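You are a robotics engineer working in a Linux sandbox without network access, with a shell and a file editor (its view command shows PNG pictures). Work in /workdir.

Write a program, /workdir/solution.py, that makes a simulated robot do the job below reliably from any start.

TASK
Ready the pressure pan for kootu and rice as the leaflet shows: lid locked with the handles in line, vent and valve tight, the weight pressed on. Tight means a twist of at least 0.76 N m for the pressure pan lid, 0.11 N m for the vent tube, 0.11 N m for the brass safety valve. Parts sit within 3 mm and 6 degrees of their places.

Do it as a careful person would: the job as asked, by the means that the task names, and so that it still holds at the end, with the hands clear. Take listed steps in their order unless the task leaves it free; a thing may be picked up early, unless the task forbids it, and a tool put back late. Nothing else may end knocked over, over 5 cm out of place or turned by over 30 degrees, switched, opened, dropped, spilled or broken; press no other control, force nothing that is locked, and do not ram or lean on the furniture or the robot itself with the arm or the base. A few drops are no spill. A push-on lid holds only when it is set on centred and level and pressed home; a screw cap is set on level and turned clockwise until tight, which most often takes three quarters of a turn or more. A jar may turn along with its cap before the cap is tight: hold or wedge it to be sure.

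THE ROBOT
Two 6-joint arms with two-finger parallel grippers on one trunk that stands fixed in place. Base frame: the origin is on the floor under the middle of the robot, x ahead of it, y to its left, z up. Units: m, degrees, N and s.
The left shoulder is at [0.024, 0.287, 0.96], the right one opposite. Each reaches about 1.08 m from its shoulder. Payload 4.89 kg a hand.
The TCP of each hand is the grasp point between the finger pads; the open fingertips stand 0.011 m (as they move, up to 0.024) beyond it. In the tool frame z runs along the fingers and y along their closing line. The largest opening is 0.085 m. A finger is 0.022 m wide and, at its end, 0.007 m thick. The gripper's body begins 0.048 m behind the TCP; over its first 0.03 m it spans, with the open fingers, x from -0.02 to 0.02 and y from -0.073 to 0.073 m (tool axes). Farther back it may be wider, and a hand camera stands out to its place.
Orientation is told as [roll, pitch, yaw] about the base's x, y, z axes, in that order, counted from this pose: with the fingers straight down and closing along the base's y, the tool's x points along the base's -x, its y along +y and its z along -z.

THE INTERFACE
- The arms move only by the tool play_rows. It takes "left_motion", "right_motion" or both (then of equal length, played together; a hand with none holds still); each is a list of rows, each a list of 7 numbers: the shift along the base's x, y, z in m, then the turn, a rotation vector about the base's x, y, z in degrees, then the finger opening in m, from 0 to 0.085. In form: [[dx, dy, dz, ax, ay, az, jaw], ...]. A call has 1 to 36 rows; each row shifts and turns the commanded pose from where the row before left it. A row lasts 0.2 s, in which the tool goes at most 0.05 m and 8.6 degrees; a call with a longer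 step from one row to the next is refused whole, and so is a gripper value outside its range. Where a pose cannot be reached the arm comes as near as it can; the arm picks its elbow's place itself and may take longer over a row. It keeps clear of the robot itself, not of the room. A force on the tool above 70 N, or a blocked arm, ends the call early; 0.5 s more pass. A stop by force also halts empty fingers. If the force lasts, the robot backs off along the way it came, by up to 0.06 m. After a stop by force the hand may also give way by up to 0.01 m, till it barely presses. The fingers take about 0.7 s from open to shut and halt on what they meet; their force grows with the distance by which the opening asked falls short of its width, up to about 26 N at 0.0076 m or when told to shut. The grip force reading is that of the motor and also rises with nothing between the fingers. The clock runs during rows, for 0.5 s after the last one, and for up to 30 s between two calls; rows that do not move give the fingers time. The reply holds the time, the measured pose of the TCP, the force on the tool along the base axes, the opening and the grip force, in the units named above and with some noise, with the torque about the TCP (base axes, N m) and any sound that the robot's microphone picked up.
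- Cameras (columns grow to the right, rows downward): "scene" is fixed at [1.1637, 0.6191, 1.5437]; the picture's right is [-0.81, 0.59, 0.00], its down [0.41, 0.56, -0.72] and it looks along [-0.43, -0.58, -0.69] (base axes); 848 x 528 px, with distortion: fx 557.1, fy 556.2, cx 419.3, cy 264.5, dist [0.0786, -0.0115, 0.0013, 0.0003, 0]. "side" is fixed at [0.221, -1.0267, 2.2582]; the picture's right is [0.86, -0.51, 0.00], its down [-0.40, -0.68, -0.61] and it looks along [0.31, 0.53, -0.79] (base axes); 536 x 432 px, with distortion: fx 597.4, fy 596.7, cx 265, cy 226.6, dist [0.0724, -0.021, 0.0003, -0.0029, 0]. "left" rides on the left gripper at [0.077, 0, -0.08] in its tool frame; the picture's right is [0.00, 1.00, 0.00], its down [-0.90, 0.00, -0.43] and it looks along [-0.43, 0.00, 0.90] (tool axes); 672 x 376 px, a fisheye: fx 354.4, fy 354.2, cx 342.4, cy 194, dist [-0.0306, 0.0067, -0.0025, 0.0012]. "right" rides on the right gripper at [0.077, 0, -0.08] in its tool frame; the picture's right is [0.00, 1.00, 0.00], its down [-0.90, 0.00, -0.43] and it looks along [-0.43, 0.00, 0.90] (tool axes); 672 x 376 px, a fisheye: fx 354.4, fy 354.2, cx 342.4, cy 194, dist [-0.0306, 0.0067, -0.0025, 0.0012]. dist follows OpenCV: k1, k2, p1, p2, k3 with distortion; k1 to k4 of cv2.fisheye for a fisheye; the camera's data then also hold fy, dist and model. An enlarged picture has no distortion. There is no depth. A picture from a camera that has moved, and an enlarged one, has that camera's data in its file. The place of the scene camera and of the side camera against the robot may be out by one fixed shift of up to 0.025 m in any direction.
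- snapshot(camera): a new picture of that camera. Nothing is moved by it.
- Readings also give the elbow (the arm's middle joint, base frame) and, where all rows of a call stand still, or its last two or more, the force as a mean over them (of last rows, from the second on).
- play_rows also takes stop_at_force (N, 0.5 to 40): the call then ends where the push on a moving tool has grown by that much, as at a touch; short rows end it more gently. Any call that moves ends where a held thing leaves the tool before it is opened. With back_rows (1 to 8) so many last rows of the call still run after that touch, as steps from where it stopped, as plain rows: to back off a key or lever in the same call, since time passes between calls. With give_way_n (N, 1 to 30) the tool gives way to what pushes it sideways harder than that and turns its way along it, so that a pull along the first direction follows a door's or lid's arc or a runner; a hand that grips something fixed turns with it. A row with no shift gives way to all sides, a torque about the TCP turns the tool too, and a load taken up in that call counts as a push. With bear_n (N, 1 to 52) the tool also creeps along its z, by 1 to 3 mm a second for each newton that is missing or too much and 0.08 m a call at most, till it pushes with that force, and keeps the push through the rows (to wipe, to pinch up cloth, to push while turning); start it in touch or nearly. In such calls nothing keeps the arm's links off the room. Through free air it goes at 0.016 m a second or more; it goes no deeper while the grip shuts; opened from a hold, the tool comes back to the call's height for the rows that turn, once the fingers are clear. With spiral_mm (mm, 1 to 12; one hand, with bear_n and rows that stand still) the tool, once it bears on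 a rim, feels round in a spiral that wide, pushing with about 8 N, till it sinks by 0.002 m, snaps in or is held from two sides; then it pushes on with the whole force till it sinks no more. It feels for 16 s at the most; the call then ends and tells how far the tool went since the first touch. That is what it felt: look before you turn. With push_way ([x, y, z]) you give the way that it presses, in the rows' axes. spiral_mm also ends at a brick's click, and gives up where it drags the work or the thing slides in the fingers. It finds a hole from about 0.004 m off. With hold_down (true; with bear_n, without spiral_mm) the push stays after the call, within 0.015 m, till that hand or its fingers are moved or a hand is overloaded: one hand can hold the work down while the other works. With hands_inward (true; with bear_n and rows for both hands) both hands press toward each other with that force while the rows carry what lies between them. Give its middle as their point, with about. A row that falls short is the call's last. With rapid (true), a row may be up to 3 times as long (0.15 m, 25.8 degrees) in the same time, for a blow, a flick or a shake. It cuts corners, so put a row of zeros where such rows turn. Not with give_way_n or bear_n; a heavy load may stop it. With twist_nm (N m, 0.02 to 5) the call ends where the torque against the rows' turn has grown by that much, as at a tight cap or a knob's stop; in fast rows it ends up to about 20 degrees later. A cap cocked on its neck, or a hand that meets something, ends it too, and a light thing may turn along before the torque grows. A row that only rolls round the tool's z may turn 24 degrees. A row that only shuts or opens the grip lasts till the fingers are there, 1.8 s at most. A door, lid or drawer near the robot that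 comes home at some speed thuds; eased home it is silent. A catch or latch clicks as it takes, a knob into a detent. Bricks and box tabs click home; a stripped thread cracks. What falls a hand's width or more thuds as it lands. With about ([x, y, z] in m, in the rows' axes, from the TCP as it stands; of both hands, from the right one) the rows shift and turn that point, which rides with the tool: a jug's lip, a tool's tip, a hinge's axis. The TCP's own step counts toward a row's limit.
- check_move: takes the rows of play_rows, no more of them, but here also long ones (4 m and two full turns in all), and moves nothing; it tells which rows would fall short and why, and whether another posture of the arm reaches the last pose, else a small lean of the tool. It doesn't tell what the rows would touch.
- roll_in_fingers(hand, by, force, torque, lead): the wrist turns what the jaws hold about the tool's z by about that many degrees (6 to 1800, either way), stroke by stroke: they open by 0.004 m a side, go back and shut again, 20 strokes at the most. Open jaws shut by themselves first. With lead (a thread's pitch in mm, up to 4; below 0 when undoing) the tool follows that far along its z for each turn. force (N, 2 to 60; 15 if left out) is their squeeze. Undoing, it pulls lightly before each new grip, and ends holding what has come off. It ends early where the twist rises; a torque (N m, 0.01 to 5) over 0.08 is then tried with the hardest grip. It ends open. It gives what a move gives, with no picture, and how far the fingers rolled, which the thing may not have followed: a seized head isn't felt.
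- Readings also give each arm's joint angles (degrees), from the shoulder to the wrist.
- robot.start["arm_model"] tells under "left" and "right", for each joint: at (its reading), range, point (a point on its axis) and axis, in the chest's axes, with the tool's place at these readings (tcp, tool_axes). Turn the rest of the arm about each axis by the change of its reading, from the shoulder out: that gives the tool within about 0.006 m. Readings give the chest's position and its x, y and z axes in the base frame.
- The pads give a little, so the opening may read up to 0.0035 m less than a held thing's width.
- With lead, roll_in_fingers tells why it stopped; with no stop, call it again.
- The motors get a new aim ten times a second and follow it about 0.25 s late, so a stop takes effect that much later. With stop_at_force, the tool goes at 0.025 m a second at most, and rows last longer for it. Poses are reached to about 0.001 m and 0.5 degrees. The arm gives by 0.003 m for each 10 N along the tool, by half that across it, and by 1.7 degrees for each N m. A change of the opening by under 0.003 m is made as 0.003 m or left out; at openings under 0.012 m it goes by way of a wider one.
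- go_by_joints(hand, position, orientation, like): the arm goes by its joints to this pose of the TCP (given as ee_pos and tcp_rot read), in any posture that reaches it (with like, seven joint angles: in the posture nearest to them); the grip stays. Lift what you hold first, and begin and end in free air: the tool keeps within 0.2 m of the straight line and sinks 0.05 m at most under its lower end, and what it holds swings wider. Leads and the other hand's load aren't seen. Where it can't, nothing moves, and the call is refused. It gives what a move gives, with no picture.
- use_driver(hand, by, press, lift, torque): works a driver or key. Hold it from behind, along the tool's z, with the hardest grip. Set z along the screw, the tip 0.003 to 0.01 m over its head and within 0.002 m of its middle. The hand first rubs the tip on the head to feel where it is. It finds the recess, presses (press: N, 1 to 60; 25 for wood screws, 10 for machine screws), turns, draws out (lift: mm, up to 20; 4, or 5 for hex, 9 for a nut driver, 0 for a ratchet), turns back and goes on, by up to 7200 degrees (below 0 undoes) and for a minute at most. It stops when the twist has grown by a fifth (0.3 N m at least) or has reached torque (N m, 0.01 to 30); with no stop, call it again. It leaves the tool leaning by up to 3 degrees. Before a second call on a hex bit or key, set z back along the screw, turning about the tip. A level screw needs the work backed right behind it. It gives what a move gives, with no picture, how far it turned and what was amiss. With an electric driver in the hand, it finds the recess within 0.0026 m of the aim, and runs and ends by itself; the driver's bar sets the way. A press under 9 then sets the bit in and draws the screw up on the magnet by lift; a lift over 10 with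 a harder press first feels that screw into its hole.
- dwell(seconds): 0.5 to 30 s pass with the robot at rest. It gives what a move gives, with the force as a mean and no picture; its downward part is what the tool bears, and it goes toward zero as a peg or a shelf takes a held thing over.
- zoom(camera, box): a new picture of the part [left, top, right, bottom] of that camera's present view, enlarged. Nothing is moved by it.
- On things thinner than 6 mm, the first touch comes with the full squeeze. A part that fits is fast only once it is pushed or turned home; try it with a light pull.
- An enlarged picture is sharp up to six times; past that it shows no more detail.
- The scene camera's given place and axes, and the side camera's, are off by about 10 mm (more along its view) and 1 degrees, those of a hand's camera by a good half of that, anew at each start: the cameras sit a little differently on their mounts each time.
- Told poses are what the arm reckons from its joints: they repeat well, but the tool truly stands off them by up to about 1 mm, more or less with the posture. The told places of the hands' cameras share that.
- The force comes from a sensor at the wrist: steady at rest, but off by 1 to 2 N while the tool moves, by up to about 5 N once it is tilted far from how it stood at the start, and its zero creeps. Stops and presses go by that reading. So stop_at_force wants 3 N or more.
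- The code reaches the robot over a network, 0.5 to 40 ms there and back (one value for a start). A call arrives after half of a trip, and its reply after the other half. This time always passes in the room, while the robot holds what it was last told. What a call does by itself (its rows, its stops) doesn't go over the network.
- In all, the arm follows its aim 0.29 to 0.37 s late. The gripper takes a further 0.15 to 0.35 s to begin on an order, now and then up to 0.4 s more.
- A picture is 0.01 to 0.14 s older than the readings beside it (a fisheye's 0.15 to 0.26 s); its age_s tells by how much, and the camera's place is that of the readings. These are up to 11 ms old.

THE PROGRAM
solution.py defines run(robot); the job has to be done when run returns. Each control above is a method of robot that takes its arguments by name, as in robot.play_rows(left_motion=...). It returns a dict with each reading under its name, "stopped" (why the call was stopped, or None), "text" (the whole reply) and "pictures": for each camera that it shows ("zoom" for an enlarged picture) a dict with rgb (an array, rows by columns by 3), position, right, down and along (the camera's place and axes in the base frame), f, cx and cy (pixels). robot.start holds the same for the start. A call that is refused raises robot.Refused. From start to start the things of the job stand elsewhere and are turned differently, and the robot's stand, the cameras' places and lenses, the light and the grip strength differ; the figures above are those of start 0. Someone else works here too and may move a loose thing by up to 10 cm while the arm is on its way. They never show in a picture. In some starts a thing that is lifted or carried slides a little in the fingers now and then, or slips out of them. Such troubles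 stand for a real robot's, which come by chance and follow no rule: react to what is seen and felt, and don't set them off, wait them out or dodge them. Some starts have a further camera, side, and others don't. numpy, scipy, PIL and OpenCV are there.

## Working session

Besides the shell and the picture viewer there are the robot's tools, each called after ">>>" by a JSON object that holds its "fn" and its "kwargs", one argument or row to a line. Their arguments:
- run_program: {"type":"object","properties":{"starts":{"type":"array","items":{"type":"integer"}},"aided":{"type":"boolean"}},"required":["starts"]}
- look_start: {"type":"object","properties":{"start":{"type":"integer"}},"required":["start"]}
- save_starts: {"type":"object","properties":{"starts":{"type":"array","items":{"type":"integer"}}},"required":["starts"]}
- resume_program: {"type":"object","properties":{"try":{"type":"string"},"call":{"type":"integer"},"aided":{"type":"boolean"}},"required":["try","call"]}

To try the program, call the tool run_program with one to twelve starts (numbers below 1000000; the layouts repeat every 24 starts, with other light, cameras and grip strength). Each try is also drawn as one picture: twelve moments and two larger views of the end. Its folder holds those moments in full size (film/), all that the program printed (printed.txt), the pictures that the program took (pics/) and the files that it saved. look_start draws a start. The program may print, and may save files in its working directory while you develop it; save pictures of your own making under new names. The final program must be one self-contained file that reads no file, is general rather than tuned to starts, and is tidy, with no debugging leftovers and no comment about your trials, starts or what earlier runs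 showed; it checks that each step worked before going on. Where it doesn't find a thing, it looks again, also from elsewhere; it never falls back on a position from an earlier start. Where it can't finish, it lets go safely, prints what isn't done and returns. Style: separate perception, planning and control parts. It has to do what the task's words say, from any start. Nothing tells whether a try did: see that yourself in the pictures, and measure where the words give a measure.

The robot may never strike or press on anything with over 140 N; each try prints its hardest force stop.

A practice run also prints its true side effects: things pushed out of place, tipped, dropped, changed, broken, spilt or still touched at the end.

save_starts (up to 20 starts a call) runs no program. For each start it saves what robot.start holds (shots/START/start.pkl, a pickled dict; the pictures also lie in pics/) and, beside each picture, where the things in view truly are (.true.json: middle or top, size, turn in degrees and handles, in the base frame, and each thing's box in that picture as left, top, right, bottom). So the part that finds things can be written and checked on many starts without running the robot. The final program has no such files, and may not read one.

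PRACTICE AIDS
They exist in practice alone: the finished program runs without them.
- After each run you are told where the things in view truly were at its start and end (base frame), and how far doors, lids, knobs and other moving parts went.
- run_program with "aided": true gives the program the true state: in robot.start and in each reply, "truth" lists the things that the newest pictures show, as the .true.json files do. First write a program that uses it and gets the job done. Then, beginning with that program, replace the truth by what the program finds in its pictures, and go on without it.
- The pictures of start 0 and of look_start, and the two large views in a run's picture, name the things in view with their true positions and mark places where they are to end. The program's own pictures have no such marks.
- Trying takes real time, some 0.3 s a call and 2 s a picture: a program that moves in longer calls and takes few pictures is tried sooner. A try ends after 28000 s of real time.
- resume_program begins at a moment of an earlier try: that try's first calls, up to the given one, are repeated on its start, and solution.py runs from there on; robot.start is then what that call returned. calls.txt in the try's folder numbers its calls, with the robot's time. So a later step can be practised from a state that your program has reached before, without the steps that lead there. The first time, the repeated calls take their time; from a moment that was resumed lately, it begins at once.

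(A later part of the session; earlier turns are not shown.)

```bash
cd /workdir; cat src/6_task.py
```

```text
# ======================================================================================
# The job
# ======================================================================================

LOOSE_THINGS = {"right": (TRIVET, RICE, CABBAGE, COVER),
                "left": (LID, RED_WASHER, VENT, BLACK_WASHER, VALVE, WEIGHT)}
LOOKOUTS = {"right": [(x, y, 1.08) for x, y in ((0.68, -0.24), (0.80, -0.42), (0.78, -0.05), (0.66, -0.46),
                                                (0.82, -0.24), (0.62, 0.0), (0.56, -0.3), (0.68, 0.12))],
            "left": [(x, y, 1.02) for x, y in ((0.66, 0.32), (0.66, 0.50), (0.66, 0.14), (0.80, 0.42),
                                               (0.80, 0.24), (0.55, 0.32), (0.70, -0.04))]}
PARKED = {"right": hand_pose((0.48, -0.40, 1.08)), "left": hand_pose((0.48, 0.42, 1.08))}
# distance (as a share of the usual one), yaw, slant, ahead, aside
CALIBRATION_VIEWS = ((1, 0, 0, 17, 0), (1, 85, 0, 12, 0), (1.5, 30, 0, 17, 20), (1, 0, 28, 17, 0),
                     (1.5, -30, 0, 32, -10), (1, -85, 0, 12, 0))
LID_TWIST = 1.3                   # N m, against the 0.76 asked for
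LID_START = 30.0                  # the angle between the handles at which the lid is set on
LID_RESTART = 46.0                # turned back out of the lugs, it runs free a while before they take again
LID_PERCH_Z = TABLE_Z + LID_FOOT + 0.004      # the foot of a lid that lies askew on the pan
NUT_TWISTS = (0.18, 0.18, 0.15, 0.13)       # N m, against the 0.11 asked for; a weak grip slips first
THREAD_LEAD = 1.25                # mm
STACK = {TRIVET: 0.005, RICE: 0.012, CABBAGE: 0.051, COVER: 0.090}      # feet above the pan's foot
BORNE_BY = {RICE: TRIVET, CABBAGE: RICE, COVER: CABBAGE}
NESTING = (CABBAGE, COVER)
RICE_PLAY = 0.0022                # how far the rice pan slides on the trivet before it takes it along
TOLERANCE, ANGLE_TOLERANCE = 0.003, 6.0
WORK_YAW = 55.0                   # the left hand's yaw over the lid


class Job:
    def __init__(self, robot):
        self.robot = robot
        self.left, self.right = Hand(robot, "left"), Hand(robot, "right")
        self.known = {}           # where each thing was last seen
        self.taken = {}           # where each thing was last picked up from the table
        self.misses = Counter()   # how often the fingers have failed to grip each thing
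        self.regrips = Counter()  # how often each thing has slid so far that it was gripped anew
        self.placed = set()       # what has been let go of at its seat
        self.stack = {}           # the poses of the things in the pan, in the pan's frame
        self.home = None          # where the pan stood before it was drawn near

    def steps(self):
        return [("the right hand's camera checked", self.right, lambda: self.get_ready(self.right, TRIVET)),
                ("the pan drawn within reach", self.right, self.draw_pan),
                ("the trivet in the pan", self.right, lambda: self.put_in_pan(TRIVET)),
                ("the rice pan on the trivet", self.right, lambda: self.put_in_pan(RICE)),
                ("the cabbage pan on the rice pan", self.right, lambda: self.put_in_pan(CABBAGE)),
                ("the cover on the cabbage pan", self.right, lambda: self.put_in_pan(COVER)),
                ("the left hand's camera checked", self.left, lambda: self.get_ready(self.left, RED_WASHER)),
                ("the pan held by its handle", self.right, self.steady_pan),
                ("the lid set on", self.left, self.put_lid),
                ("the lid locked", self.left, self.lock_lid),
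                ("the red washer on its stud", self.left, lambda: self.put_washer(RED_WASHER, VENT_STUD)),
                ("the vent tube tight", self.left, lambda: self.screw_on(VENT, VENT_STUD)),
                ("the black washer on its stud", self.left, lambda: self.put_washer(BLACK_WASHER, VALVE_STUD)),
                ("the safety valve tight", self.left, lambda: self.screw_on(VALVE, VALVE_STUD)),
                ("the weight pressed on", self.left, self.put_weight),
                ("the pan back in its place", self.right, self.return_pan)]

    # ---- moving and looking ----------------------------------------------------------

    def obstacles(self, but=None):
        return np.vstack([np.zeros((0, 4))] + [columns(shape, pose) for shape, pose in self.known.items()
                                                if shape is not but])

    def move(self, hand, goal, jaw=None, but=None):
        """Take a hand to a pose, over whatever lies between; by a nearer way if the arm falls short."""
        def waypoints(spare):
            return route(hand.side, hand.pose, hand.wound, goal, hand.hull(), self.obstacles(but), spare)

        hand.jaw = hand.jaw if jaw is None else jaw
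        try:
            hand.go(*waypoints(0.006))
        except OutOfReach:
            hand.go(*waypoints(0.03))

    def move_near(self, hand, goal):
        """Take a hand to a pose for looking, or as near to it as is clear and within reach."""
        hand.jaw = hand.jaw if hand.holds else 0.085
        for _ in range(2):
            goal = within_reach(hand.side, clear_above(goal, hand.hull(), self.obstacles()), 0.012)
        self.move(hand, goal)

    def view_of(self, hand, shape, pose, yaw=0.0, margin=0.012):
        """An enlarged view of a thing from nearly straight above."""
        middle = pose @ shape.pivot
        distance, ahead = (0.165, 5) if shape.small else (0.10 + 1.7 * shape.radius, 21)
        self.move_near(hand, viewing_pose(middle, distance, yaw, ahead=ahead))
        return hand.look(middle, shape.radius + margin)

    def at_rest(self, shape, pose):
        """The level pose in which a loose thing lies at that place; the lid may lie on the pan."""
        on_pan = shape is LID and LID in self.taken and apart(pose, self.known[PAN]) < PAN.radius
        return levelled(shape, pose).at_height(LID_PERCH_Z if on_pan else shape.rest_z)

    def may_lie_at(self, hand, shape, pose):
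        """Whether a place is worth a close look: near the hand's reach, not in the pan, not in the air."""
        if shape in self.taken:         # far to the side of where the hands have been, there may be a wall
            sides = [place.p[1] for place in (self.known[PAN], *self.taken.values())]
            if not min(sides) - 0.13 < pose.p[1] < max(sides) + 0.13:
                return False
        by_pan = bool(self.taken) and apart(pose, self.known[PAN]) < PAN.radius
        high = pose.p[2] > TABLE_Z + PAN.height / 2
        return shape is PAN or (spare_reach(hand.side, pose.p) > -0.07 and by_pan == high)

    def survey(self, hand, lookout, wanted):
        """Note where the loose things of a hand's side lie; gives the candidates for one of them."""
        self.move_near(hand, hand_pose(lookout))
        view, found = hand.look(), []

        def sightings(shape):
            heights = [shape.rest_z] + [LID_PERCH_Z] * (shape is LID and LID in self.taken)
            return best_first(fit for z in heights for fit in candidates(view, shape, z)
                              if self.may_lie_at(hand, shape, fit.pose))[:2]

        for shape in dict.fromkeys((*LOOSE_THINGS[hand.side], PAN, wanted)):
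            if shape is wanted or not (shape in self.known or shape is hand.holds):
                fits = sightings(shape)
                if fits and fits[0].merit > (0.35 if shape in self.known else 0.27):
                    self.known[shape] = self.at_rest(shape, fits[0].pose)
                if shape is wanted:
                    found = [fit for fit in fits if fit.merit > 0.12]
        found += [fit for form in TOPPLED.get(wanted, ()) for fit in sightings(form) if fit.merit > 0.2]
        return best_first(found)

    def guesses(self, hand, shape):
        """Where a thing may lie: its last place, then what the lookouts show, clear sightings first."""
        lookouts, faint = list(LOOKOUTS[hand.side]), []
        if shape in self.known:
            x, y, _ = self.known[shape].p
            lookouts.insert(0, (x - 0.06, y, 1.02))
            if self.may_lie_at(hand, shape, self.known[shape]):
                yield self.known[shape]
        for lookout in lookouts:
            fits = self.survey(hand, lookout, shape)
            faint += [fit for fit in fits if fit.merit < 0.27]
            yield from (fit.pose for fit in fits if fit.merit >= 0.27)
        yield from (fit.pose for fit in best_first(faint)[:8])

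    def look_closely(self, hand, shape, guess):
        guess, yaw = self.at_rest(shape, guess), 0.0
        if shape in GRIPS:
            guess = self.handiest(hand, shape, guess)
            yaw = np.clip(upright(guess @ GRIPS[shape].tool).yaw, -YAW_LIMIT, YAW_LIMIT)
        view = self.view_of(hand, shape, guess, yaw, 0.02)
        if hand.calibrated:
            return view, resting_pose(view, shape, guess)
        return view, locate(view, shape, guess, 0.018, 6, ASKEW, span(0.028, 0.007))

    def find(self, hand, shape):
        """A close view of a thing and its fit in it; the thing is searched for where need be."""
        for guess in self.guesses(hand, shape):
            view, fit = self.look_closely(hand, shape, guess)
            if hand.calibrated and fit.good and apart(fit.pose, guess) > 0.016:     # at the view's edge
                view, fit = self.look_closely(hand, shape, fit.pose)
            if fit.sure:
                self.known[shape] = fit.pose
                return view, fit
        raise Trouble(f"the {shape.name} was not found")

    def get_ready(self, hand, shape):
        """Learn how a hand's camera sits on its mount, from views of one thing."""
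        other = self.left if hand is self.right else self.right
        self.move(other, PARKED[other.side])
        hand.correction, sightings, misfit = Pose([0, 0, 0]), [], 0.0
        pose = self.find(hand, shape)[1].pose
        for share, *angles in CALIBRATION_VIEWS:
            middle = pose.at_height(shape.rest_z) @ shape.pivot
            self.move_near(hand, viewing_pose(middle, share * (0.15 + shape.radius), *angles))
            view = hand.look(middle, shape.radius + 0.025)
            fit = locate(view, shape, pose, 0.028, 0, ASKEW, span(0.007, 0.007))
            if fit.sure:
                sightings.append((view, fit))
                hand.correction, pose, misfit = calibrate(sightings, shape)
        if len(sightings) < len(CALIBRATION_VIEWS) - 1:
            raise Trouble(f"the {shape.name} was not seen well enough")
        if misfit > 0.0006:
            raise Trouble(f"the views of the {shape.name} do not agree")
        hand.calibrated, self.known[shape] = True, pose

    # ---- picking and carrying --------------------------------------------------------

    def handiest(self, hand, shape, pose):
        """The pose by which to grip a thing; after a failed grip, the hand comes from another side."""
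        yaw = (0, 90, 45, -45, -90)[self.misses[shape] % 5]
        return best_turn(hand.side, shape, pose, self.obstacles(shape), yaw)

    def find_upright(self, hand, shape):
        """A close view of a thing and its pose in it; a toppled fitting is first stood up."""
        for _ in range(6):
            view, fit = self.find(hand, shape)
            if fit.shape is shape:
                return view, fit.pose
            self.turn_up(hand, shape, fit)
        raise Trouble(f"the {shape.name} does not stand up")

    def turn_up(self, hand, shape, fit):
        """One move toward standing a toppled fitting up, where the vent tube has left room for it."""
        self.taken.setdefault(shape, fit.pose)
        spot = Pose(self.taken[VENT].p + [0.008, 0, 0])
        grip, place = righting_move(fit.shape, fit.pose, spot, 90 * (self.misses[shape] % 2))
        self.move(hand, (fit.pose @ grip.tool).raised(grip.hover), grip.opening, but=shape)
        self.grasp(hand, shape, fit.pose, grip)
        hand.rise(0.025)
        self.put_down(hand, place, grip)
        self.known[shape] = spot

    def pick(self, hand, shape):
        grip = GRIPS[shape]
        above, pose = self.find_upright(hand, shape)
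        pose, leans = self.handiest(hand, shape, pose), pose.tilt > 1.5
        tool = pose @ grip.tool
        hover = max(grip.hover, 0.008 - headroom(tool @ hand_hull(grip.opening), self.obstacles(shape), 0))
        self.move(hand, tool.raised(hover), grip.opening, but=shape)
        near = self.look_at_grip(hand, shape, pose)
        freedom = LOOSE if leans else UPRIGHT
        pose = refine([above, near], shape, pose, freedom, 0.0012 / near.pixel_size(pose.p)).pose
        if not locate(near, shape, pose, 0.0015, 0, freedom).good:
            raise Trouble(f"the {shape.name} is no longer where it was seen")
        pose = pose if leans else levelled(shape, pose)
        if pose.p[2] < TABLE_Z + PAN.height / 2:
            self.taken[shape] = pose
        self.grasp(hand, shape, pose, grip)
        hand.rise(0.025)

    def grasp(self, hand, shape, pose, grip):
        """Come down on a thing from right above it, and grip it."""
        tool = pose @ grip.tool
        self.misses[shape] += 1
        if hand.lower_to(tool):
            if hand.pose.p[2] > tool.p[2] + grip.slack:
                raise Trouble(f"the fingers met something on the way to the {shape.name}")
            hand.rise(0.002)
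        hand.shut(shape, pose, grip.width)
        self.misses[shape] -= 1
        hand.load.p[1] = grip.tool.inverse().p[1]       # the closing fingers centre it
        del self.known[shape]
        self.placed.discard(shape)

    @staticmethod
    def look_at_grip(hand, shape, pose):
        if shape.small:
            return hand.look(pose @ shape.pivot, 0.012 + max(shape.radius, 0.45 * shape.height))
        return hand.look()

    def see_load(self, hand, view):
        """Measure how the held thing sits in the fingers, and leave it out of later fits in that view."""
        shape, expected = hand.holds, hand.pose @ hand.load
        fit = held_pose(view, shape, expected, hand.pose @ GRIPS[shape].pinch, GRIPS[shape].sag)
        if not fit.good:
            raise Trouble(f"the {shape.name} is not seen well in the fingers")
        hand.load = hand.pose.inverse() @ fit.pose
        slid = max(norm(fit.pose.p - expected.p) / (0.004 if shape.small else 0.009),
                   (hand.width - hand.held_width) / 0.0011)
        if slid > 1 + self.regrips[shape] / 2:
            self.regrips[shape] += 1
            raise Trouble(f"the {shape.name} has slid in the fingers")
        view.block(shape, fit.pose)

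    def set_down(self, hand, seat, slack=0.003, force=4.0):
        """Lower the held thing onto its seat and make sure that it got there; tells whether that was felt."""
        tool = seat @ hand.load.inverse()
        hand.go(tool.at_height(hand.pose.p[2]))
        felt = hand.lower_to(tool.raised(0.009), force + 1) or hand.lower_to(tool.raised(-0.006), force, 0.0015)
        if hand.pose.p[2] > tool.p[2] + slack:
< truncated lines 265-428 >
...le(f"the {shape.name} is not seen in the pan")
            if self.miss_in_pan(shape) < allowed:
                return
            self.correct_in_pan(shape)
            there = self.is_in_pan(shape)
        raise Trouble(f"the {shape.name} does not sit in its place")

    def carry_into_pan(self, shape):
        """An inner pan goes in far side first: the hand is too wide to follow it straight down."""
        hand, seat = self.right, self.seat_in_pan(shape)
        self.pick(hand, shape)
        self.move(hand, seat.at_height(TABLE_Z + PAN.height + 0.018) @ hand.load.inverse())
        view = hand.look()
        self.see_load(hand, view)
        self.see_pan(view)
        if shape is RICE:
            tool = dipped(seat, 13.0, 0.023) @ hand.load.inverse()
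            hand.go(tool.raised(PAN.height))
            if hand.lower_to(tool.raised(0.009), 5):
                raise Trouble("the rice pan caught on its way down")
            hand.lower_to(tool, 3, 0.0015)
        elif shape is CABBAGE:
            sag = Pose(UP, FINGERS_DOWN @ hand.load.R).tilt
            self.set_down(hand, dipped(seat, max(2.0, sag), 0.008), 0.007, 5.5)
        elif shape is TRIVET:           # let go of, it settles a little away from the gripped strip
            self.set_down(hand, seat @ Pose([-0.0009, 0, 0]), 0.007)
        else:
            self.set_down(hand, seat, 0.007)
        self.leave_in_pan(seat)

    def leave_in_pan(self, seat):
        """Let go and back out. The snug cover is first pressed home, then centred with what it is on."""
        hand = self.right
        if hand.holds is COVER:
            hand.lower_to(hand.pose.p[2] - 0.018, 14, 0.001)
            hand.feel((self.known[PAN].p - seat.p) * [1, 1, 0], 9, 0.001)
        self.leave(hand, seat)
        out = hand.pose.at_height(TABLE_Z + 0.15)
        hand.go(hand.pose @ Pose(-UP * 0.02), out, stride=0.015)
        hand.go(within_reach(hand.side, hand_pose(out.p + UP * 0.01, upright(out).yaw)))

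    def correct_in_pan(self, shape):
        """Shift a thing to its seat; one that rides on a rim is taken out and put in afresh."""
        hand, lying, seat = self.right, self.known[shape], self.seat_in_pan(shape)
        if shape is RICE:
            return self.nudge_rice()
        self.grasp_in_pan(shape)
        if shape is TRIVET:
            tool = seat @ hand.load.inverse()
            hand.go(hand.pose.raised(0.0035), tool.at_height(hand.pose.p[2] + 0.0035))
            hand.lower_to(tool, 3, 0.0015)
            self.leave_in_pan(seat)
        elif shape is COVER and lying.tilt < 3 and self.stands_proud(shape) < 0.0015:
            self.leave_in_pan(lying)
        else:
            hand.go(hand.pose.raised(PAN.height + 0.004 - STACK[shape]), stride=0.006)
            self.put_back(hand)
            self.put_in_pan(BORNE_BY[shape])
            self.carry_into_pan(shape)

    def grasp_in_pan(self, shape):
        hand, grip, pose = self.right, GRIPS[shape], self.known[shape]
        if not shape.period:
            pose = pose @ level_pose([0, 0, 0], self.seat_in_pan(shape).yaw - pose.yaw)
        pose = as_gripped(grip, pose)
        pose = pose.shifted(room_in_pan(self.known[PAN], pose @ grip.tool))
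        if shape is CABBAGE:
            pose = leaning_in(pose)
        self.move(hand, (pose @ grip.tool).at_height(TABLE_Z + 0.16), grip.release)
        self.grasp(hand, shape, pose, grip)

    def nudge_rice(self):
        """Push the rice pan to its seat with the shut fingers, from inside its wall.

        If the trivet is off the middle, the rice pan is first pushed beyond its play, to drag it there.
        """
        hand, rice, goal = self.right, self.known[RICE], self.seat_in_pan(RICE).p
        trivet = self.stack[TRIVET].p * [1, 1, 0]
        if norm(trivet) > 0.0021:
            goal = self.known[PAN] @ (-unit(trivet) * RICE_PLAY)
        miss = (goal - levelled(RICE, rice).p) * [1, 1, 0]
        tool, way = nudging_pose(rice, unit(miss))
        over_pan = hand_pose(rice.at_height(TABLE_Z + 0.16).p, upright(tool).yaw)
        self.move(hand, over_pan, 0.0)
        hand.go(tool.raised(0.025), stride=0.015)
        if not hand.lower_to(tool):
            hand.feel(unit(miss) * way + miss, 9, 0.001)
            hand.go(tool, stride=0.005)
        hand.go(tool.raised(0.025), over_pan, stride=0.015)

    # ---- the lid ---------------------------------------------------------------------

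    def put_lid(self):
        if LID not in self.placed:
            from_seat = self.find(self.left, LID)[1].pose.p - self.known[PAN].raised(LID_FOOT).p
            if norm(from_seat) > PAN.radius:
                self.find_pan(self.left)
            if norm(from_seat) > TOLERANCE:         # else it has dropped right into its seat
                self.carry_lid()
        self.see_lid()

    def carry_lid(self):
        hand, seat = self.left, self.known[PAN] @ level_pose(UP * LID_FOOT, LID_START)
        self.pick(hand, LID)
        self.move(hand, seat.raised(0.022) @ hand.load.inverse())
        self.see_load(hand, hand.look())
        self.set_down(hand, seat)
        hand.swivel(seat.p, -10, bear_n=10)
        self.leave(hand, hand.pose @ hand.load)
        hand.rise(0.03)

    def see_lid(self, yaw=0.0):
        hand, guess = self.left, self.known[LID]
        view = self.view_of(hand, LID, guess, yaw)
        pose = turned_by_edges(view, LID, locate(view, LID, guess, 0.006, 4, UPRIGHT).pose, 30)
        fit = locate(view, LID, pose, 0.003, 1.5, UPRIGHT)
        if not fit.good or fit.pose.p[2] > TABLE_Z + LID_FOOT + 0.005:
            raise Trouble("the lid is not seen down on the pan")
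        self.known[LID] = levelled(LID, fit.pose).at_height(TABLE_Z + LID_FOOT)
        return self.known[LID]

    def between_handles(self, lid):
        return wrap(lid.yaw - self.known[PAN].yaw)

    def lock_lid(self):
        """Turn the lid home; if it comes tight off the line, undo it and begin from farther back."""
        self.see_lid()
        start = None
        for allowed in (3.5, 4.5, ANGLE_TOLERANCE):
            twist = self.turn_lid(start)
            between = self.between_handles(self.see_lid(WORK_YAW))
            if abs(between) < allowed:
                return print(f"The lid is locked with {twist:.2f} N m, {between:.1f} degrees off the line.")
            start = LID_RESTART if start is None else np.clip(start - between, LID_START, 2 * LID_START)
        raise Trouble("the handles are not in line")

    def turn_lid(self, start):
        """Turn the lid by its handle, first back to an angle if one is given; gives the twist reached."""
        hand, grip, lid = self.left, LID_HANDLE_GRIP, self.known[LID]
        tool = lid @ grip.tool
        self.move(hand, tool.raised(grip.hover), grip.opening)
        if hand.lower_to(tool):
            raise Trouble("the fingers met something on the way to the lid's handle")
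        hand.rest(3)
        free_force, twists = hand.force, [0.0]
        hand.shut(LID, lid, grip.width)
        if start is not None:
            hand.swivel(lid.p, start - self.between_handles(lid))
        while np.mean(twists[-2:]) < LID_TWIST:
            between = self.between_handles(hand.pose @ hand.load)
            step = 0.6 if abs(between) < 4 or twists[-1] > 0.65 else 1.8
            if twists[-1] >= LID_TWIST:
                hand.rest(3)
            elif between < -21 or len(twists) > 120 or hand.swivel(lid.p, -step):
                raise Trouble("the lid does not come tight")
            twists.append(hand.twist_about(lid.p, free_force))
            self.known[LID] = hand.pose @ hand.load
        hand.open(grip.release)
        hand.rise(grip.hover)
        return np.mean(twists[-2:])

    # ---- the fittings on the lid -----------------------------------------------------

    def measure(self, shape, guess):
        """The pose of a fitting on the lid, from two views with the empty left hand."""
        hand = self.left
        above = self.view_of(hand, shape, guess, WORK_YAW)
        first = locate(above, shape, guess, 0.005, 30, UPRIGHT).pose.at_height(guess.p[2])
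        middle = first @ shape.pivot
        self.move_near(hand, viewing_pose(middle, 0.165, WORK_YAW, ahead=33))
        aslant = self.look_at_grip(hand, shape, first)
        fit = max((refine([above, aslant], shape, first.raised(z), UPRIGHT, 0.001 / aslant.pixel_size(middle))
                   for z in (0.0, 0.003, 0.006)), key=lambda fit: fit.edges)
        if not fit.good:
            self.placed.discard(shape)
            raise Trouble(f"the {shape.name} is not seen on the lid")
        self.known[shape] = level_pose(fit.pose.p, WORK_YAW)
        return self.known[shape]

    def slip_over(self, shape, top, depth):
        """Lower a small part over the top of a stud or tube, by that depth at most."""
        hand = self.left
        self.pick(hand, shape)
        for spiral in (2, 3, 4):
            self.move(hand, top.raised(0.018) @ hand.load.inverse())
            self.see_load(hand, self.look_at_grip(hand, shape, hand.pose @ hand.load))
            tool = top @ hand.load.inverse()
            hand.go(tool.raised(0.003), stride=0.01)
            hand.settle(tool)
            met = hand.lower_to(tool.p[2] - depth, 3, max(0.001, depth / 15))
            enough = 0.0035
            if met and tool.p[2] - hand.pose.p[2] < max(0.004, depth / 2):
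                if "sank" in str(hand.rest(5, bear_n=5, spiral_mm=spiral)):
                    enough = 0.002
            deep = not met or tool.p[2] - hand.pose.p[2] >= enough
            if deep or hand.feel(UP * 0.006, 3, 0.0006):        # a thread that has caught holds it back
                return self.leave(hand, hand.pose @ hand.load)
        raise Trouble(f"the {shape.name} does not go on")

    def put_washer(self, washer, stud):
        hand = self.left
        if washer not in self.placed:
            seat = self.measure(stud, self.known[LID] @ Pose(SEATS[stud]))
            self.slip_over(washer, seat.raised(stud.height), 0.005)
            hand.rise(0.03)
        seat = self.known[stud]
        fit = locate(self.view_of(hand, washer, seat, WORK_YAW), washer, seat, 0.004, 0, LOOSE)
        if not fit.good or apart(fit.pose, seat) > 0.002:
            self.placed.discard(washer)
            raise Trouble(f"the {washer.name} does not lie around its stud")

    def screw_on(self, nut, stud):
        hand, grip, seat = self.left, GRIPS[nut], self.known[stud]
        if nut in self.placed:
            tool = self.measure(nut, seat.raised(0.002)) @ grip.tool
            self.move(hand, tool.raised(grip.hover), grip.release, but=nut)
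            if hand.lower_to(tool):
                raise Trouble(f"the fingers met something on the way to the {nut.name}")
            hand.call("roll_in_fingers", hand=hand.side, by=-240, force=30, lead=-THREAD_LEAD)
        else:
            self.slip_over(nut, seat.raised(stud.height), 0.008)
            hand.settle(seat)
        for twist in NUT_TWISTS:
            reply = hand.call("roll_in_fingers", hand=hand.side, by=1800, force=30, torque=twist,
                              lead=THREAD_LEAD)
            if reply["stopped"]:
                break
        hand.rise(nut.height + 0.01)
        gap = self.measure(nut, seat.raised(0.002)).p[2] - seat.p[2] - 0.002
        if "torque" not in str(reply["stopped"]) or gap > TOLERANCE:
            raise Trouble(f"the {nut.name} does not come tight")
        print(f"The {nut.name} is down on its washer and holds {twist} N m.")

    def put_weight(self):
        hand, vent = self.left, self.known[VENT]
        seat = vent.raised(WEIGHT_FOOT)
        if WEIGHT not in self.placed:
            hand.heard = ""
            self.slip_over(WEIGHT, vent.raised(VENT.height), 0.028)
        tool = hand_pose(seat.p + UP * (WEIGHT.height + fingertip(0)), WORK_YAW)
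        self.move(hand, tool.raised(0.02))
        hand.open(0.0)
        if not hand.lower_to(tool.p[2] - 0.003, 3, 0.001):
            self.placed.discard(WEIGHT)
            raise Trouble("the weight is not on the vent tube")
        for push in (10, 20, 30, 40, 51):
            if "snap" not in hand.heard:
                hand.rest(7, bear_n=push)
        home = "snap" in hand.heard or hand.pose.p[2] < tool.p[2] + 0.0007
        hand.rise(0.03)
        if not home:
            raise Trouble("the weight does not snap on")

    # ---- when a step fails -----------------------------------------------------------

    def recover(self, hand):
        """Empty a hand and get it clear after a mishap, so that the step can be tried afresh."""
        if hand.holds in GRIPS and hand.holds not in self.placed:
            try:
                hand.rise(0.03)
                return self.put_back(hand)
            except Trouble as trouble:
                print(f"Trouble: {trouble}.")
                if hand.holds:
                    hand.lower_to(TABLE_Z)
        if hand.jaw == 0:
            hand.open(min(0.085, max(hand.width + 0.009, 0.0125)))
        with suppress(Trouble):
            hand.rise(0.04)

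    def note_slip(self, shape, pose):
        """A lost thing is looked for first right below where it was missed; over the lid, at its seat."""
        self.known[shape] = self.at_rest(shape, pose)
        if shape.small and apart(pose, self.known[LID]) < 0.06:
            self.placed.add(shape)

    def attempt(self, hand, step, tries=6):
        """Try a step till it works; a slip, which tells nothing about the step, counts for less."""
        while True:
            try:
                return step()
            except Trouble as trouble:
                print(f"Trouble: {trouble}.")
                if isinstance(trouble, Slip):
                    self.note_slip(trouble.shape, trouble.pose)
                self.recover(hand)
                tries -= 0.5 if isinstance(trouble, Slip) else 1
                if tries <= 0:
                    raise

    def stand_down(self):
        """Let go of everything safely and take the hands away; tells whether the pan is back in its place."""
        actions = [lambda hand=hand: self.recover(hand) for hand in (self.left, self.right)
                   if hand.holds in GRIPS]
        for action in (*actions, self.return_pan):
            try:
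                action()
            except (Trouble, self.robot.Refused) as trouble:
                print(f"Trouble: {trouble}.")
        return self.home is None or apart(self.known[PAN], self.home) < 0.02


def run(robot):
    job = Job(robot)
    steps = job.steps()
    for done, (_, hand, step) in enumerate(steps):
        try:
            job.attempt(hand, step)
        except (Trouble, robot.Refused) as trouble:
            undone = steps[done:-1] if job.stand_down() else steps[done:]
            names = "; ".join(name for name, _, _ in undone) or "the hands parked"
            print(f"Stopped, since {trouble}. Not done: {names}.")
            return
    print("The pressure pan is ready.")
```

```bash
cd /workdir; sed -n 260,432p src/6_task.py
```

```text
        """Lower the held thing onto its seat and make sure that it got there; tells whether that was felt."""
        tool = seat @ hand.load.inverse()
        hand.go(tool.at_height(hand.pose.p[2]))
        felt = hand.lower_to(tool.raised(0.009), force + 1) or hand.lower_to(tool.raised(-0.006), force, 0.0015)
        if hand.pose.p[2] > tool.p[2] + slack:
            raise Trouble(f"the {hand.holds.name} caught on its way down")
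        return felt

    def leave(self, hand, seat):
        shape = hand.holds
        hand.open(GRIPS[shape].release)
        self.known[shape] = seat
        self.placed.add(shape)

    def put_down(self, hand, place, grip):
        """Set the held thing down at a place, or as near to there as the arm reaches."""
        shape, over = hand.holds, place.raised(0.025) @ hand.load.inverse()
        self.move(hand, within_reach(hand.side, over))
        place = place.shifted(within_reach(hand.side, over).p - over.p)
        if not (self.set_down(hand, place, 0.02) or hand.feel(-UP * 0.015, 3, 0.001)):
            raise Trouble(f"nothing was felt under the {shape.name}")
        hand.open(grip.opening)
        self.known[shape] = place
        hand.rise(grip.hover)

    def put_back(self, hand):
        self.put_down(hand, self.taken[hand.holds], GRIPS[hand.holds])

    # ---- the pan ---------------------------------------------------------------------

    def find_pan(self, hand):
        view, fit = self.find(hand, PAN)
        self.known[PAN] = on_table(PAN, refine([view], PAN, fit.pose, UPRIGHT).pose, view.camera.p)
        return view, self.known[PAN]

    def see_pan(self, view):
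        """The pan's pose as a view shows it; it must still stand where it was found."""
        fit = locate(view, PAN, self.known[PAN], 0.006, 2, UPRIGHT)
        if not fit.good or apart(fit.pose, self.known[PAN]) > 0.004:
            raise Trouble("the pan is no longer where it was seen")
        return levelled(PAN, fit.pose)

    def hold_pan(self):
        hand = self.right
        _, pan = self.find_pan(hand)
        self.move(hand, (pan @ PAN_HANDLE_TOOL).raised(0.06), 0.06)
        view = hand.look()
        if view.brightness(pan @ HANDLE_END) > 0.6 * view.brightness(pan @ BESIDE_HANDLE_END):
            raise Trouble("the pan is no longer where it was seen")
        if hand.lower_to(pan @ PAN_HANDLE_TOOL, 6):
            raise Trouble("the fingers met something on the way to the pan's handle")
        hand.shut(PAN, pan, PAN_HANDLE_WIDTH)

    def slide_pan(self, goal):
        """Slide the held pan over the table, and let go of it."""
        hand = self.right
        hand.go(hand.pose.shifted((goal.p - (hand.pose @ hand.load).p) * [1, 1, 0]), stride=0.012)
        self.known[PAN] = (hand.pose @ hand.load).at_height(TABLE_Z)
        hand.open(0.06)
        hand.go(hand.pose.raised(0.09))

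    def overlook_pan(self):
        """A view of the table before the pan; it also tells at which of the six lugs the handle is."""
        hand = self.right
        _, pan = self.find_pan(hand)
        self.move_near(hand, viewing_pose(pan.p - [0.17, 0, 0], 0.42, ahead=22))
        view = hand.look()
        turned = turned_by_marks(view, PAN, pan)
        if abs(wrap(turned.yaw - pan.yaw)) > 10:
            self.known[PAN] = turned
            self.find_pan(hand)
        return view

    def draw_pan(self):
        """Slide the pan to where both hands reach it; once filled, only at need: its contents creep."""
        for allowed in (0.010, 0.010) if self.placed else (0.004, 0.004, 0.008):
            view = self.overlook_pan()
            pan = self.known[PAN]
            if reach_lacking(pan) < allowed:
                return
            places = grid(pan.p[0] + np.arange(-0.42, 0.1, 0.004), pan.p[1] + span(0.26, 0.004), [TRAY_Z])
            goal = work_place(pan, places, *table_map(view, places))
            if apart(goal, pan) > 0.004:
                self.hold_pan()
                self.home = self.home or self.known[PAN]
                self.slide_pan(goal)
        raise Trouble("the pan does not stand within reach of both hands")

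    def steady_pan(self):
        before = self.known[PAN]
        self.draw_pan()
        if apart(before, self.known[PAN]) > 0.005:
            self.put_in_pan(COVER)
        self.hold_pan()

    def return_pan(self):
        hand = self.right
        self.move(self.left, PARKED["left"], 0.085)
        if hand.holds is PAN:
            self.slide_pan(self.home or self.known[PAN])
        self.move(hand, PARKED["right"], 0.085)

    # ---- what goes into the pan ------------------------------------------------------

    def support_of(self, shape):
        """The pose, in the pan's frame, of what a thing in the pan rests on."""
        return self.stack[BORNE_BY[shape]] if shape in BORNE_BY else Pose([0, 0, 0])

    def seat_in_pan(self, shape):
        """A thing's pose at its seat, with its gripped side turned to the right hand.

        What doesn't nest goes halfway between the middle of what bears it and that of the pan.
        """
        offset = self.support_of(shape).p * [1, 1, 0] * (1.0 if shape in NESTING else 0.5)
        return self.known[PAN] @ level_pose(offset + UP * STACK[shape], 180)

    def is_in_pan(self, shape):
        """Look for a thing in the pan, and note how it sits there."""
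        hand = self.right
        aslant, pan = self.find_pan(hand)
        mouth = pan @ PAN.pivot
        for distance, yaw in ((0.25, -110), (0.28, -65)):
            self.move_near(hand, viewing_pose(mouth, distance, yaw, -18, 18))
            above = hand.look(mouth, PAN.radius + 0.008)
            fit = locate(above, shape, self.seat_in_pan(shape), 0.012, 8, UPRIGHT, (0.0, 0.004))
            if fit.sure and fit.edges > 0.6:        # the other round things in there match in part
                pose, around = fit.pose, self.see_pan(above)
                if shape in NESTING:
                    pose = leaning_pose([aslant, above], shape, pose)
                    around = levelled(PAN, refine([aslant, above], PAN, around, UPRIGHT).pose)
                self.stack[shape] = around.inverse() @ levelled(shape, pose)
                self.known[shape] = pan @ around.inverse() @ pose
                if shape is RICE:                   # which may have dragged the trivet along
                    tops = locate(above, TRIVET_TOPS, self.seat_in_pan(TRIVET), 0.006, 6, UPRIGHT)
                    if tops.edges > 0.5:
                        self.stack[TRIVET] = around.inverse() @ levelled(TRIVET_TOPS, tops.pose)
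                return True
        return False

    def stands_proud(self, shape):
        return self.stack[shape].p[2] - STACK[shape]

    def miss_in_pan(self, shape):
        """How far a thing sits from its seat, as a share of what is allowed."""
        pose, proud = self.stack[shape], self.stands_proud(shape)
        rides = proud > (0.00045 if shape in NESTING else 0.0013)
        misses = [proud / TOLERANCE, 1.2 * self.known[shape].tilt / ANGLE_TOLERANCE, 0.9 * rides]
        if shape not in NESTING:
            misses.append(apart(pose, self.support_of(shape)) / TOLERANCE)
        if shape is not CABBAGE:        # which is centred along with its cover
            misses.append(norm(pose.p[:2]) / TOLERANCE)
        if shape is TRIVET:
            misses.append(abs(wrap(pose.yaw, 180)) / ANGLE_TOLERANCE)
        if shape is RICE:
            misses.append(0.9 * norm(self.stack[TRIVET].p[:2]) / TOLERANCE)
        return max(misses)

    def put_in_pan(self, shape):
        there = False
        if shape in self.taken:
            elsewhere = shape in self.known and apart(self.known[shape], self.known[PAN]) > 0.14
            self.draw_pan()
            there = not elsewhere and self.is_in_pan(shape)
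        if not there:
            self.carry_into_pan(shape)
            there = self.is_in_pan(shape)
        for allowed in (0.7, 0.75, 0.8, 0.85, 1.0):
            if not there:
                raise Trouble(f"the {shape.name} is not seen in the pan")
            if self.miss_in_pan(shape) < allowed:
                return
            self.correct_in_pan(shape)
            there = self.is_in_pan(shape)
```

```bash
cd /workdir; cat src/5_control.py; cat dev/hook.py; cat lg.sh
```

```text
# ======================================================================================
# Control: one hand with its camera
# ======================================================================================

EMPTY = 0.0007                    # shut fingers that read less than this hold nothing


class Hand:
    def __init__(self, robot, side):
        self.robot, self.side, self.heard = robot, side, ""
        self.read(robot.start)
        self.jaw = min(self.width, 0.085)
        self.lens = robot.start["pictures"].get(side) or robot.snapshot(camera=side)["pictures"][side]
        self.mount = self.pose.inverse() @ told_pose(self.lens)
        self.gains = white_balance(self.lens, self.pose, self.width)
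        self.correction, self.calibrated = Pose([0, 0, 0]), False
        self.holds, self.load = None, None      # the shape in the fingers, its pose in the tool's axes

    def read(self, reply):
        side = self.side
        angles = Rotation.from_euler("xyz", reply[side + "_tcp_rot"], degrees=True)
        self.pose = Pose(reply[side + "_ee_pos"], angles.as_matrix() @ FINGERS_DOWN)
        self.width = reply[side + "_grip_width"]
        self.force = vec(*reply.get(side + "_mean force", reply[side + "_force"]))
        self.torque = vec(*reply[side + "_wrist_torque"])
        self.heard += str(reply.get("heard") or "")
        joints = reply[side + "_joint angles"]
        self.wound = (joints[-1] - joints[0]) * (1 if side == "left" else -1)
        return reply

    def call(self, control, **arguments):
        return self.read(getattr(self.robot, control)(**arguments))

    def play(self, rows, **options):
        """Play steps (shift, turn) at the present opening; gives why they were stopped, if so."""
        rows = [[*map(float, row), float(self.jaw)] for row in rows]
        for first in range(0, len(rows), 36):
            reply = self.call("play_rows", **{self.side + "_motion": rows[first:first + 36]}, **options)
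            if reply["stopped"]:
                return reply["stopped"]
        return None

    def rest(self, count=2, **options):
        return self.play(np.zeros((count, 6)), **options)

    def go(self, *waypoints, stride=0.045, sweep=8.0):
        """Move through free air; a slight miss at the end is made up for."""
        if self.holds:
            stride = min(stride, 0.03)
        for way in (waypoints, waypoints[-1:]):
            stopped = self.play(path_rows(self.pose, self.wound, way, stride, sweep) + [np.zeros(6)] * 2)
            self.feel_load()
            if stopped:
                raise Trouble(f"the {self.side} hand did not get there ({stopped})")
            miss = norm(self.pose.p - way[-1].p)
            if not 0.002 < miss < 0.02:
                break
        if miss > 0.004:
            raise OutOfReach(self.side)

    def settle(self, pose):
        """Come down onto a place again till the level miss is slight; the arm ignores tiny steps."""
        for slight in (0.0003, 0.0004, 0.0005, 0.0006):
            miss = (pose.p - self.pose.p) * [1, 1, 0]
            if norm(miss) < slight:
                break
            up, down = np.r_[0.8 * miss + UP * 0.003, 0, 0, 0], vec(0, 0, -0.001, 0, 0, 0)
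            self.play([up, down, down, down, np.zeros(6)])

    def rise(self, height):
        self.go(within_reach(self.side, self.pose.raised(height)), stride=0.015)

    def feel(self, shift, force=4.0, stride=0.005, first=()):
        """Shift slowly; tells whether something was met on the way."""
        count = int(norm(shift) / stride) + 1
        rows = [*first] + [np.r_[shift / count, 0, 0, 0]] * count
        goal = self.pose.p + sum(rows)[:3]
        stopped = self.play(rows, stop_at_force=force)
        self.feel_load()
        if not stopped and norm(self.pose.p - goal) > 0.005:
            raise OutOfReach(self.side)
        return stopped is not None

    def lower_to(self, place, force=4.0, stride=0.005):
        """Sink slowly to a height or to a pose right below; tells whether something was met."""
        if not isinstance(place, Pose):
            return self.feel(UP * (place - self.pose.p[2]), force, stride)
        shift = place.p - self.pose.p
        return self.feel(UP * shift[2], force, stride, [np.r_[shift[:2], 0, 0, 0, 0]])

    def swivel(self, axis_point, angle, sweep=2.0, **options):
        """Turn about the vertical through a point."""
        count = int(abs(angle) / sweep) + 1
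        about = [*map(float, (axis_point - self.pose.p)[:2]), 0.0]
        return self.play([vec(0, 0, 0, 0, 0, angle / count)] * count + [np.zeros(6)] * 3,
                         about=about, **options)

    def twist_about(self, axis_point, free_force):
        """The torque on the tool about the vertical through a point."""
        return (self.torque + np.cross(self.pose.p - axis_point, self.force - free_force))[2]

    def open(self, opening):
        self.jaw, self.holds, self.load = opening, None, None
        self.rest()

    def shut(self, shape, pose, width):
        """Close the fingers on a thing at that pose, and make sure that they hold it."""
        self.jaw = 0.0
        self.rest(3)
        if abs(self.width - width) > 0.003 or self.width < EMPTY:
            raise Trouble(f"the fingers missed the {shape.name}")
        self.holds, self.load, self.held_width = shape, self.pose.inverse() @ pose, self.width

    def feel_load(self):
        if self.holds and self.width < max(EMPTY, self.held_width - 0.005):
            slip = Slip(self.holds, self.pose @ self.load)
            self.holds, self.load = None, None
            raise slip

    def hull(self):
        points = hand_hull(max(self.width, self.jaw))
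        if self.holds not in GRIPS:
            return points
        return np.vstack([points, self.load @ underside(self.holds) + UP * GRIPS[self.holds].droop])

    def look(self, point=None, radius=None):
        """A view from the hand's camera: all of it, or enlarged around a point."""
        if point is None:
            picture = self.robot.snapshot(camera=self.side)["pictures"][self.side]
        else:
            sight = (self.pose @ self.mount @ self.correction).inverse() @ point
            size = vec(*self.lens["rgb"].shape[1::-1])
            half = np.clip(self.lens["f"] * np.arctan2(radius, norm(sight)), 56, size[1] / 2)
            middle = np.clip(to_pixels(self.lens, sight), half, size - half)
            box = [int(round(v)) for v in (*(middle - half), *(middle + half))]
            picture = self.robot.zoom(camera=self.side, box=box)["pictures"]["zoom"]
        return View(picture, self.correction, self.pose, self.width, self.gains)




# ---------------------------------------------------------------- DEV HOOK
import pickle, time, sys, base64, traceback
np.set_printoptions(precision=1, suppress=True, linewidth=220)
NAMES = {'pressure pan': PAN, 'lifting trivet': TRIVET, 'rice pan': RICE, 'cabbage pan': CABBAGE, 'flat pan cover': COVER,
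         'pressure pan lid': LID, 'red washer': RED_WASHER, 'black washer': BLACK_WASHER, 'vent tube': VENT,
         'brass safety valve': VALVE, 'small whistle weight': WEIGHT}
SHAPES = {k: v for k, v in list(globals().items()) if isinstance(v, Shape)}
KEY = {v: k for k, v in SHAPES.items()}
class D:
    calls = 0; pics = 0; truth = {}; fits = []; depth = 0; states = {}; lines = []; clock = 0; events = []
def log(*a):
    D.lines.append(f'[{D.calls} {D.clock:.0f}s] ' + ' '.join(str(x) for x in a))
def true_pose(shape):
    t = D.truth.get(shape)
    if not t: return None
    z = t['foot_top_z'][0] if t.get('tilt', 0) < 1 else t['centre'][2] - shape.height / 2
    return level_pose(vec(*t['centre'][:2], z) - turn_z(t['yaw']) @ vec({PAN: .0666, LID: .0645}.get(shape, 0), 0, 0), t['yaw'])
class Spy:
    def __init__(s, robot):
        s.robot = robot; s.start = robot.start; s.Refused = robot.Refused; s.note(robot.start)
    def note(s, r):
        D.clock = r.get('clock', D.clock); out = []
        for t in r.get('truth') or []:
            sh = NAMES.get(t['name'])
            if sh:
                o = D.truth.get(sh); D.truth[sh] = t
                if o and (o['centre'] != t['centre'] or o['yaw'] != t['yaw'] or o.get('tilt') != t.get('tilt')):
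                    out.append(f"{KEY[sh]}{true_pose(sh).p * 1000} y{t['yaw']:.0f} t{t.get('tilt')}")
        return ' '.join(out)
    def __getattr__(s, name):
        def f(**k):
            r = getattr(s.robot, name)(**k); D.calls += 1; moved = s.note(r)
            if name in ('zoom', 'snapshot'):
                D.pics += 1
                for key, p in r['pictures'].items(): p['file'] = '%03d_%s' % (D.pics, key)
                if moved: log('   ', moved)
                return r
            h = k.get('hand') or ('left' if 'left_motion' in k else 'right')
            if h + '_ee_pos' not in r: return r
            ex = {a[:40]: str(v)[:150] for a, v in r.items() if not a.startswith(('stopped in', 'left_', 'right_', 'chest', 'text', 'clock', 'truth', 'pictures', 'arm_model', 'left joints', 'right joints')) and v is not None}
            if 'as was asked' in ex.get('stopped', ''): ex['stopped'] = 'touch'
            fr = sys._getframe(); st = []
            while fr:
                st.append(fr.f_code.co_name); fr = fr.f_back
            st = [x for x in st if x not in ('f', 'call', 'play', 'rest', 'feel')][:2]
            opts = {a: v for a, v in k.items() if 'motion' not in a and a not in ('about', 'hand')}
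            log(h[0].upper(), '<'.join(st), opts or '', np.array(r[h + '_ee_pos']) * 1000, np.array(r[h + '_tcp_rot']), 'w%.1f' % (r[h + '_grip_width'] * 1000),
                'F', np.array(r.get(h + '_mean force', r[h + '_force'])), 'T', r[h + '_wrist_torque'], ex or '', '=>' if moved else '', moved)
            return r
        return f
def spy_fit(fn, kind):
    def g(views, shape, guess, *a, **k):
        D.depth += 1; t0 = time.time()
        try: fit = fn(views, shape, guess, *a, **k)
        finally: D.depth -= 1
        if D.depth == 0:
            vs = views if isinstance(views, list) else [views]
            for f in (fit[:2] if isinstance(fit, list) else [fit]):
                t = true_pose(shape)
                g0 = guess if isinstance(guess, Pose) else f.pose
                D.fits.append(dict(kind=kind, shape=KEY[shape], guess=(g0.p, g0.R), args=[x for x in a if not isinstance(x, Pose)], pose=(f.pose.p, f.pose.R), truth=t and (t.p, t.R), e=f.edges, c=f.colours,
                                   who=sys._getframe(1).f_code.co_name,
                                   views=[dict(pic={q: w for q, w in v.picture.items() if q != 'rgb'}, camera=(v.camera.p, v.camera.R), tool=(v.tool.p, v.tool.R), opening=v.opening, gains=v.gains,
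                                               blocked=np.packbits(v.blocked)) for v in vs]))
                log(f'   #{len(D.fits) - 1} {kind} {KEY[shape]}', vs[-1].picture.get('file'), f.pose.p * 1000, 'y%.1f t%.1f e%.2f c%.2f' % (f.pose.yaw, f.pose.tilt, f.edges, f.colours),
                    'dg', (f.pose.p - g0.p) * 1000, ('err %s %.1f' % ((f.pose.p - t.p) * 1000, wrap(f.pose.yaw - t.yaw, shape.period or 1e-9))) if t else '', '%.1fs' % (time.time() - t0))
        return fit
    return g
for _n in SPIED:
    globals()[_n] = spy_fit(globals()[_n], _n)
_lp = leaning_pose
def leaning_pose(v, s, p):
    D.depth += 1; r = _lp(v, s, p); D.depth -= 1; log('   LEAN', KEY[s], r.p * 1000, swing(r.R[:, 2])); return r
_cal = calibrate
def calibrate(*a):
    r = _cal(*a); log('   CAL', r[0].p * 1000, np.round(turn_vector(r[0].R), 2).tolist(), r[1].p * 1000, 'misfit %.2f' % (r[2] * 1000)); return r
def freeze(x):
    if isinstance(x, Shape): return ('S', KEY[x])
    if isinstance(x, Pose): return ('P', x.p, x.R)
    if isinstance(x, Counter): return ('C', [(freeze(k), v) for k, v in x.items()])
    if isinstance(x, dict): return ('D', [(freeze(k), freeze(v)) for k, v in x.items()])
    if isinstance(x, set): return ('T', [freeze(v) for v in x])
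    return ('V', x)
def thaw(x):
    return {'S': lambda: SHAPES[x[1]], 'P': lambda: Pose(x[1], x[2]), 'D': lambda: {thaw(k): thaw(v) for k, v in x[1]},
            'C': lambda: Counter({thaw(k): v for k, v in x[1]}), 'T': lambda: {thaw(v) for v in x[1]}, 'V': lambda: x[1]}[x[0]]()
_attempt, _steps, _run, _print = Job.attempt, Job.steps, run, print
def print(*a):
    log('!!!', *a); D.events.append(f'{D.step}@{D.calls}: ' + ' '.join(map(str, a))[:110])
class Enough(Exception): pass
def attempt(self, *a, **k):
    D.step += 1
    D.states[D.step] = (D.calls, [{k: freeze(v) for k, v in vars(o).items() if k not in ('robot', 'left', 'right', 'lens', 'mount')} for o in (self, self.left, self.right)])
    if D.step >= STOP: raise Enough()
    log('==== STEP', D.step, _steps(self)[D.step][0]); return _attempt(self, *a, **({'tries': TRIES} if TRIES else {}))
def steps(self):
    D.step = -1
    if RESUME:
        for o, st in zip((self, self.left, self.right), pickle.loads(base64.b64decode(RESUME[1]))):
            vars(o).update({k: thaw(v) for k, v in st.items()})
        D.step = RESUME[0] - 1
        self.left.read(self.robot.start); self.right.read(self.robot.start)
        return _steps(self)[RESUME[0]:]
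    return _steps(self)
Job.attempt, Job.steps = attempt, steps
def run(robot):
    t0 = time.time()
    if RESUME: D.calls = RESUME[2]
    try: _run(Spy(robot))
    except Enough: pass
    except Exception: log(traceback.format_exc()); D.events.append(traceback.format_exc()[-700:])
    open('log.txt', 'w').write('\n'.join(D.lines) + '\n'); pickle.dump(dict(fits=D.fits, states=D.states), open('dev.pkl', 'wb'))
    _print('\n'.join(D.events[-8:]), f'| calls {D.calls} pics {D.pics} {time.time() - t0:.0f}s')
#!/bin/bash
# lg.sh RUN [fromstep] [tostep]  : compact log
a=${1%%.*}; b=${1#*.}; [ "$a" = "$1" ] && b="*"; d=$(ls -d runs/$(printf %03d $a)_start$b | head -1)
awk -v a=${2:-0} -v b=${3:-${2:-99}} '/==== STEP/{s=$5} s>=a && s<=b' $d/log.txt | { [ -z "$ALL" ] && grep -v -e candidates -e 'go<move' || cat; } | sed -E 's/ +/ /g; s/\[ /[/g; s/ \]/]/g; s/\. / /g; s/\.\]/]/g; s/stop_at_force/sf/; s/'"'"'//g' | { [ -z "$TQ" ] && sed -E 's/ T \[[^]]*\]//' || cat; }
```

>>> {"fn": "resume_program", "kwargs": {
  "try": "057_start506",
  "call": 261,
  "aided": true
}}

```text
start 506: the program ran to its end; ended at 786 s after 52 calls; force stops 0; side effects: none; picture: runs/058_start506/film.png
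truly, at the start (base frame, m): pressure pan middle [0.85, -0.104, 0.796], turned 179.0 degrees; lifting trivet middle [0.763, -0.316, 0.794], turned -90.0 degrees; rice pan middle [0.753, -0.514, 0.766], turned -90.0 degrees; cabbage pan middle [0.936, -0.334, 0.766], turned -90.0 degrees; flat pan cover middle [0.926, -0.514, 0.755], turned -90.0 degrees; red washer middle [0.745, 0.365, 0.754], turned -92.0 degrees; black washer middle [0.741, 0.225, 0.754], turned -92.0 degrees; pressure pan lid middle [0.901, 0.221, 0.769], turned -92.0 degrees; vent tube middle [0.743, 0.295, 0.765], turned -92.0 degrees; brass safety valve middle [0.739, 0.155, 0.752], turned -92.0 degrees; small whistle weight middle [0.737, 0.085, 0.767], turned -92.0 degrees; teal tray middle [0.841, -0.414, 0.746], turned -90.0 degrees
truly, at the end (base frame, m): pressure pan middle [0.844, -0.1, 0.796], turned 179.0 degrees; lifting trivet middle [0.912, -0.101, 0.795], turned -1.0 degrees; rice pan middle [0.912, -0.1, 0.774], turned -88.0 degrees; cabbage pan middle [0.913, -0.1, 0.813], turned -91.0 degrees; flat pan cover middle [0.912, -0.101, 0.841], turned -91.0 degrees; red washer middle [0.911, -0.101, 0.884], turned -85.0 degrees; black washer middle [0.961, -0.102, 0.883], turned -57.0 degrees; pressure pan lid middle [0.846, -0.1, 0.87], turned 179.0 degrees; vent tube middle [0.911, -0.101, 0.906], turned -68.0 degrees; brass safety valve middle [0.961, -0.102, 0.892], turned -97.0 degrees; small whistle weight middle [0.911, -0.101, 0.928], turned 40.0 degrees
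truly, parts that move: second window handle turns from 0 (shut) to 90 (open) degrees: 0 at the start, 0 to 0 on the way, 0 at the end
13@287: The safety valve is down on its washer and holds 0.18 N m.
15@313: The pressure pan is ready. | calls 313 pics 10 699s
```

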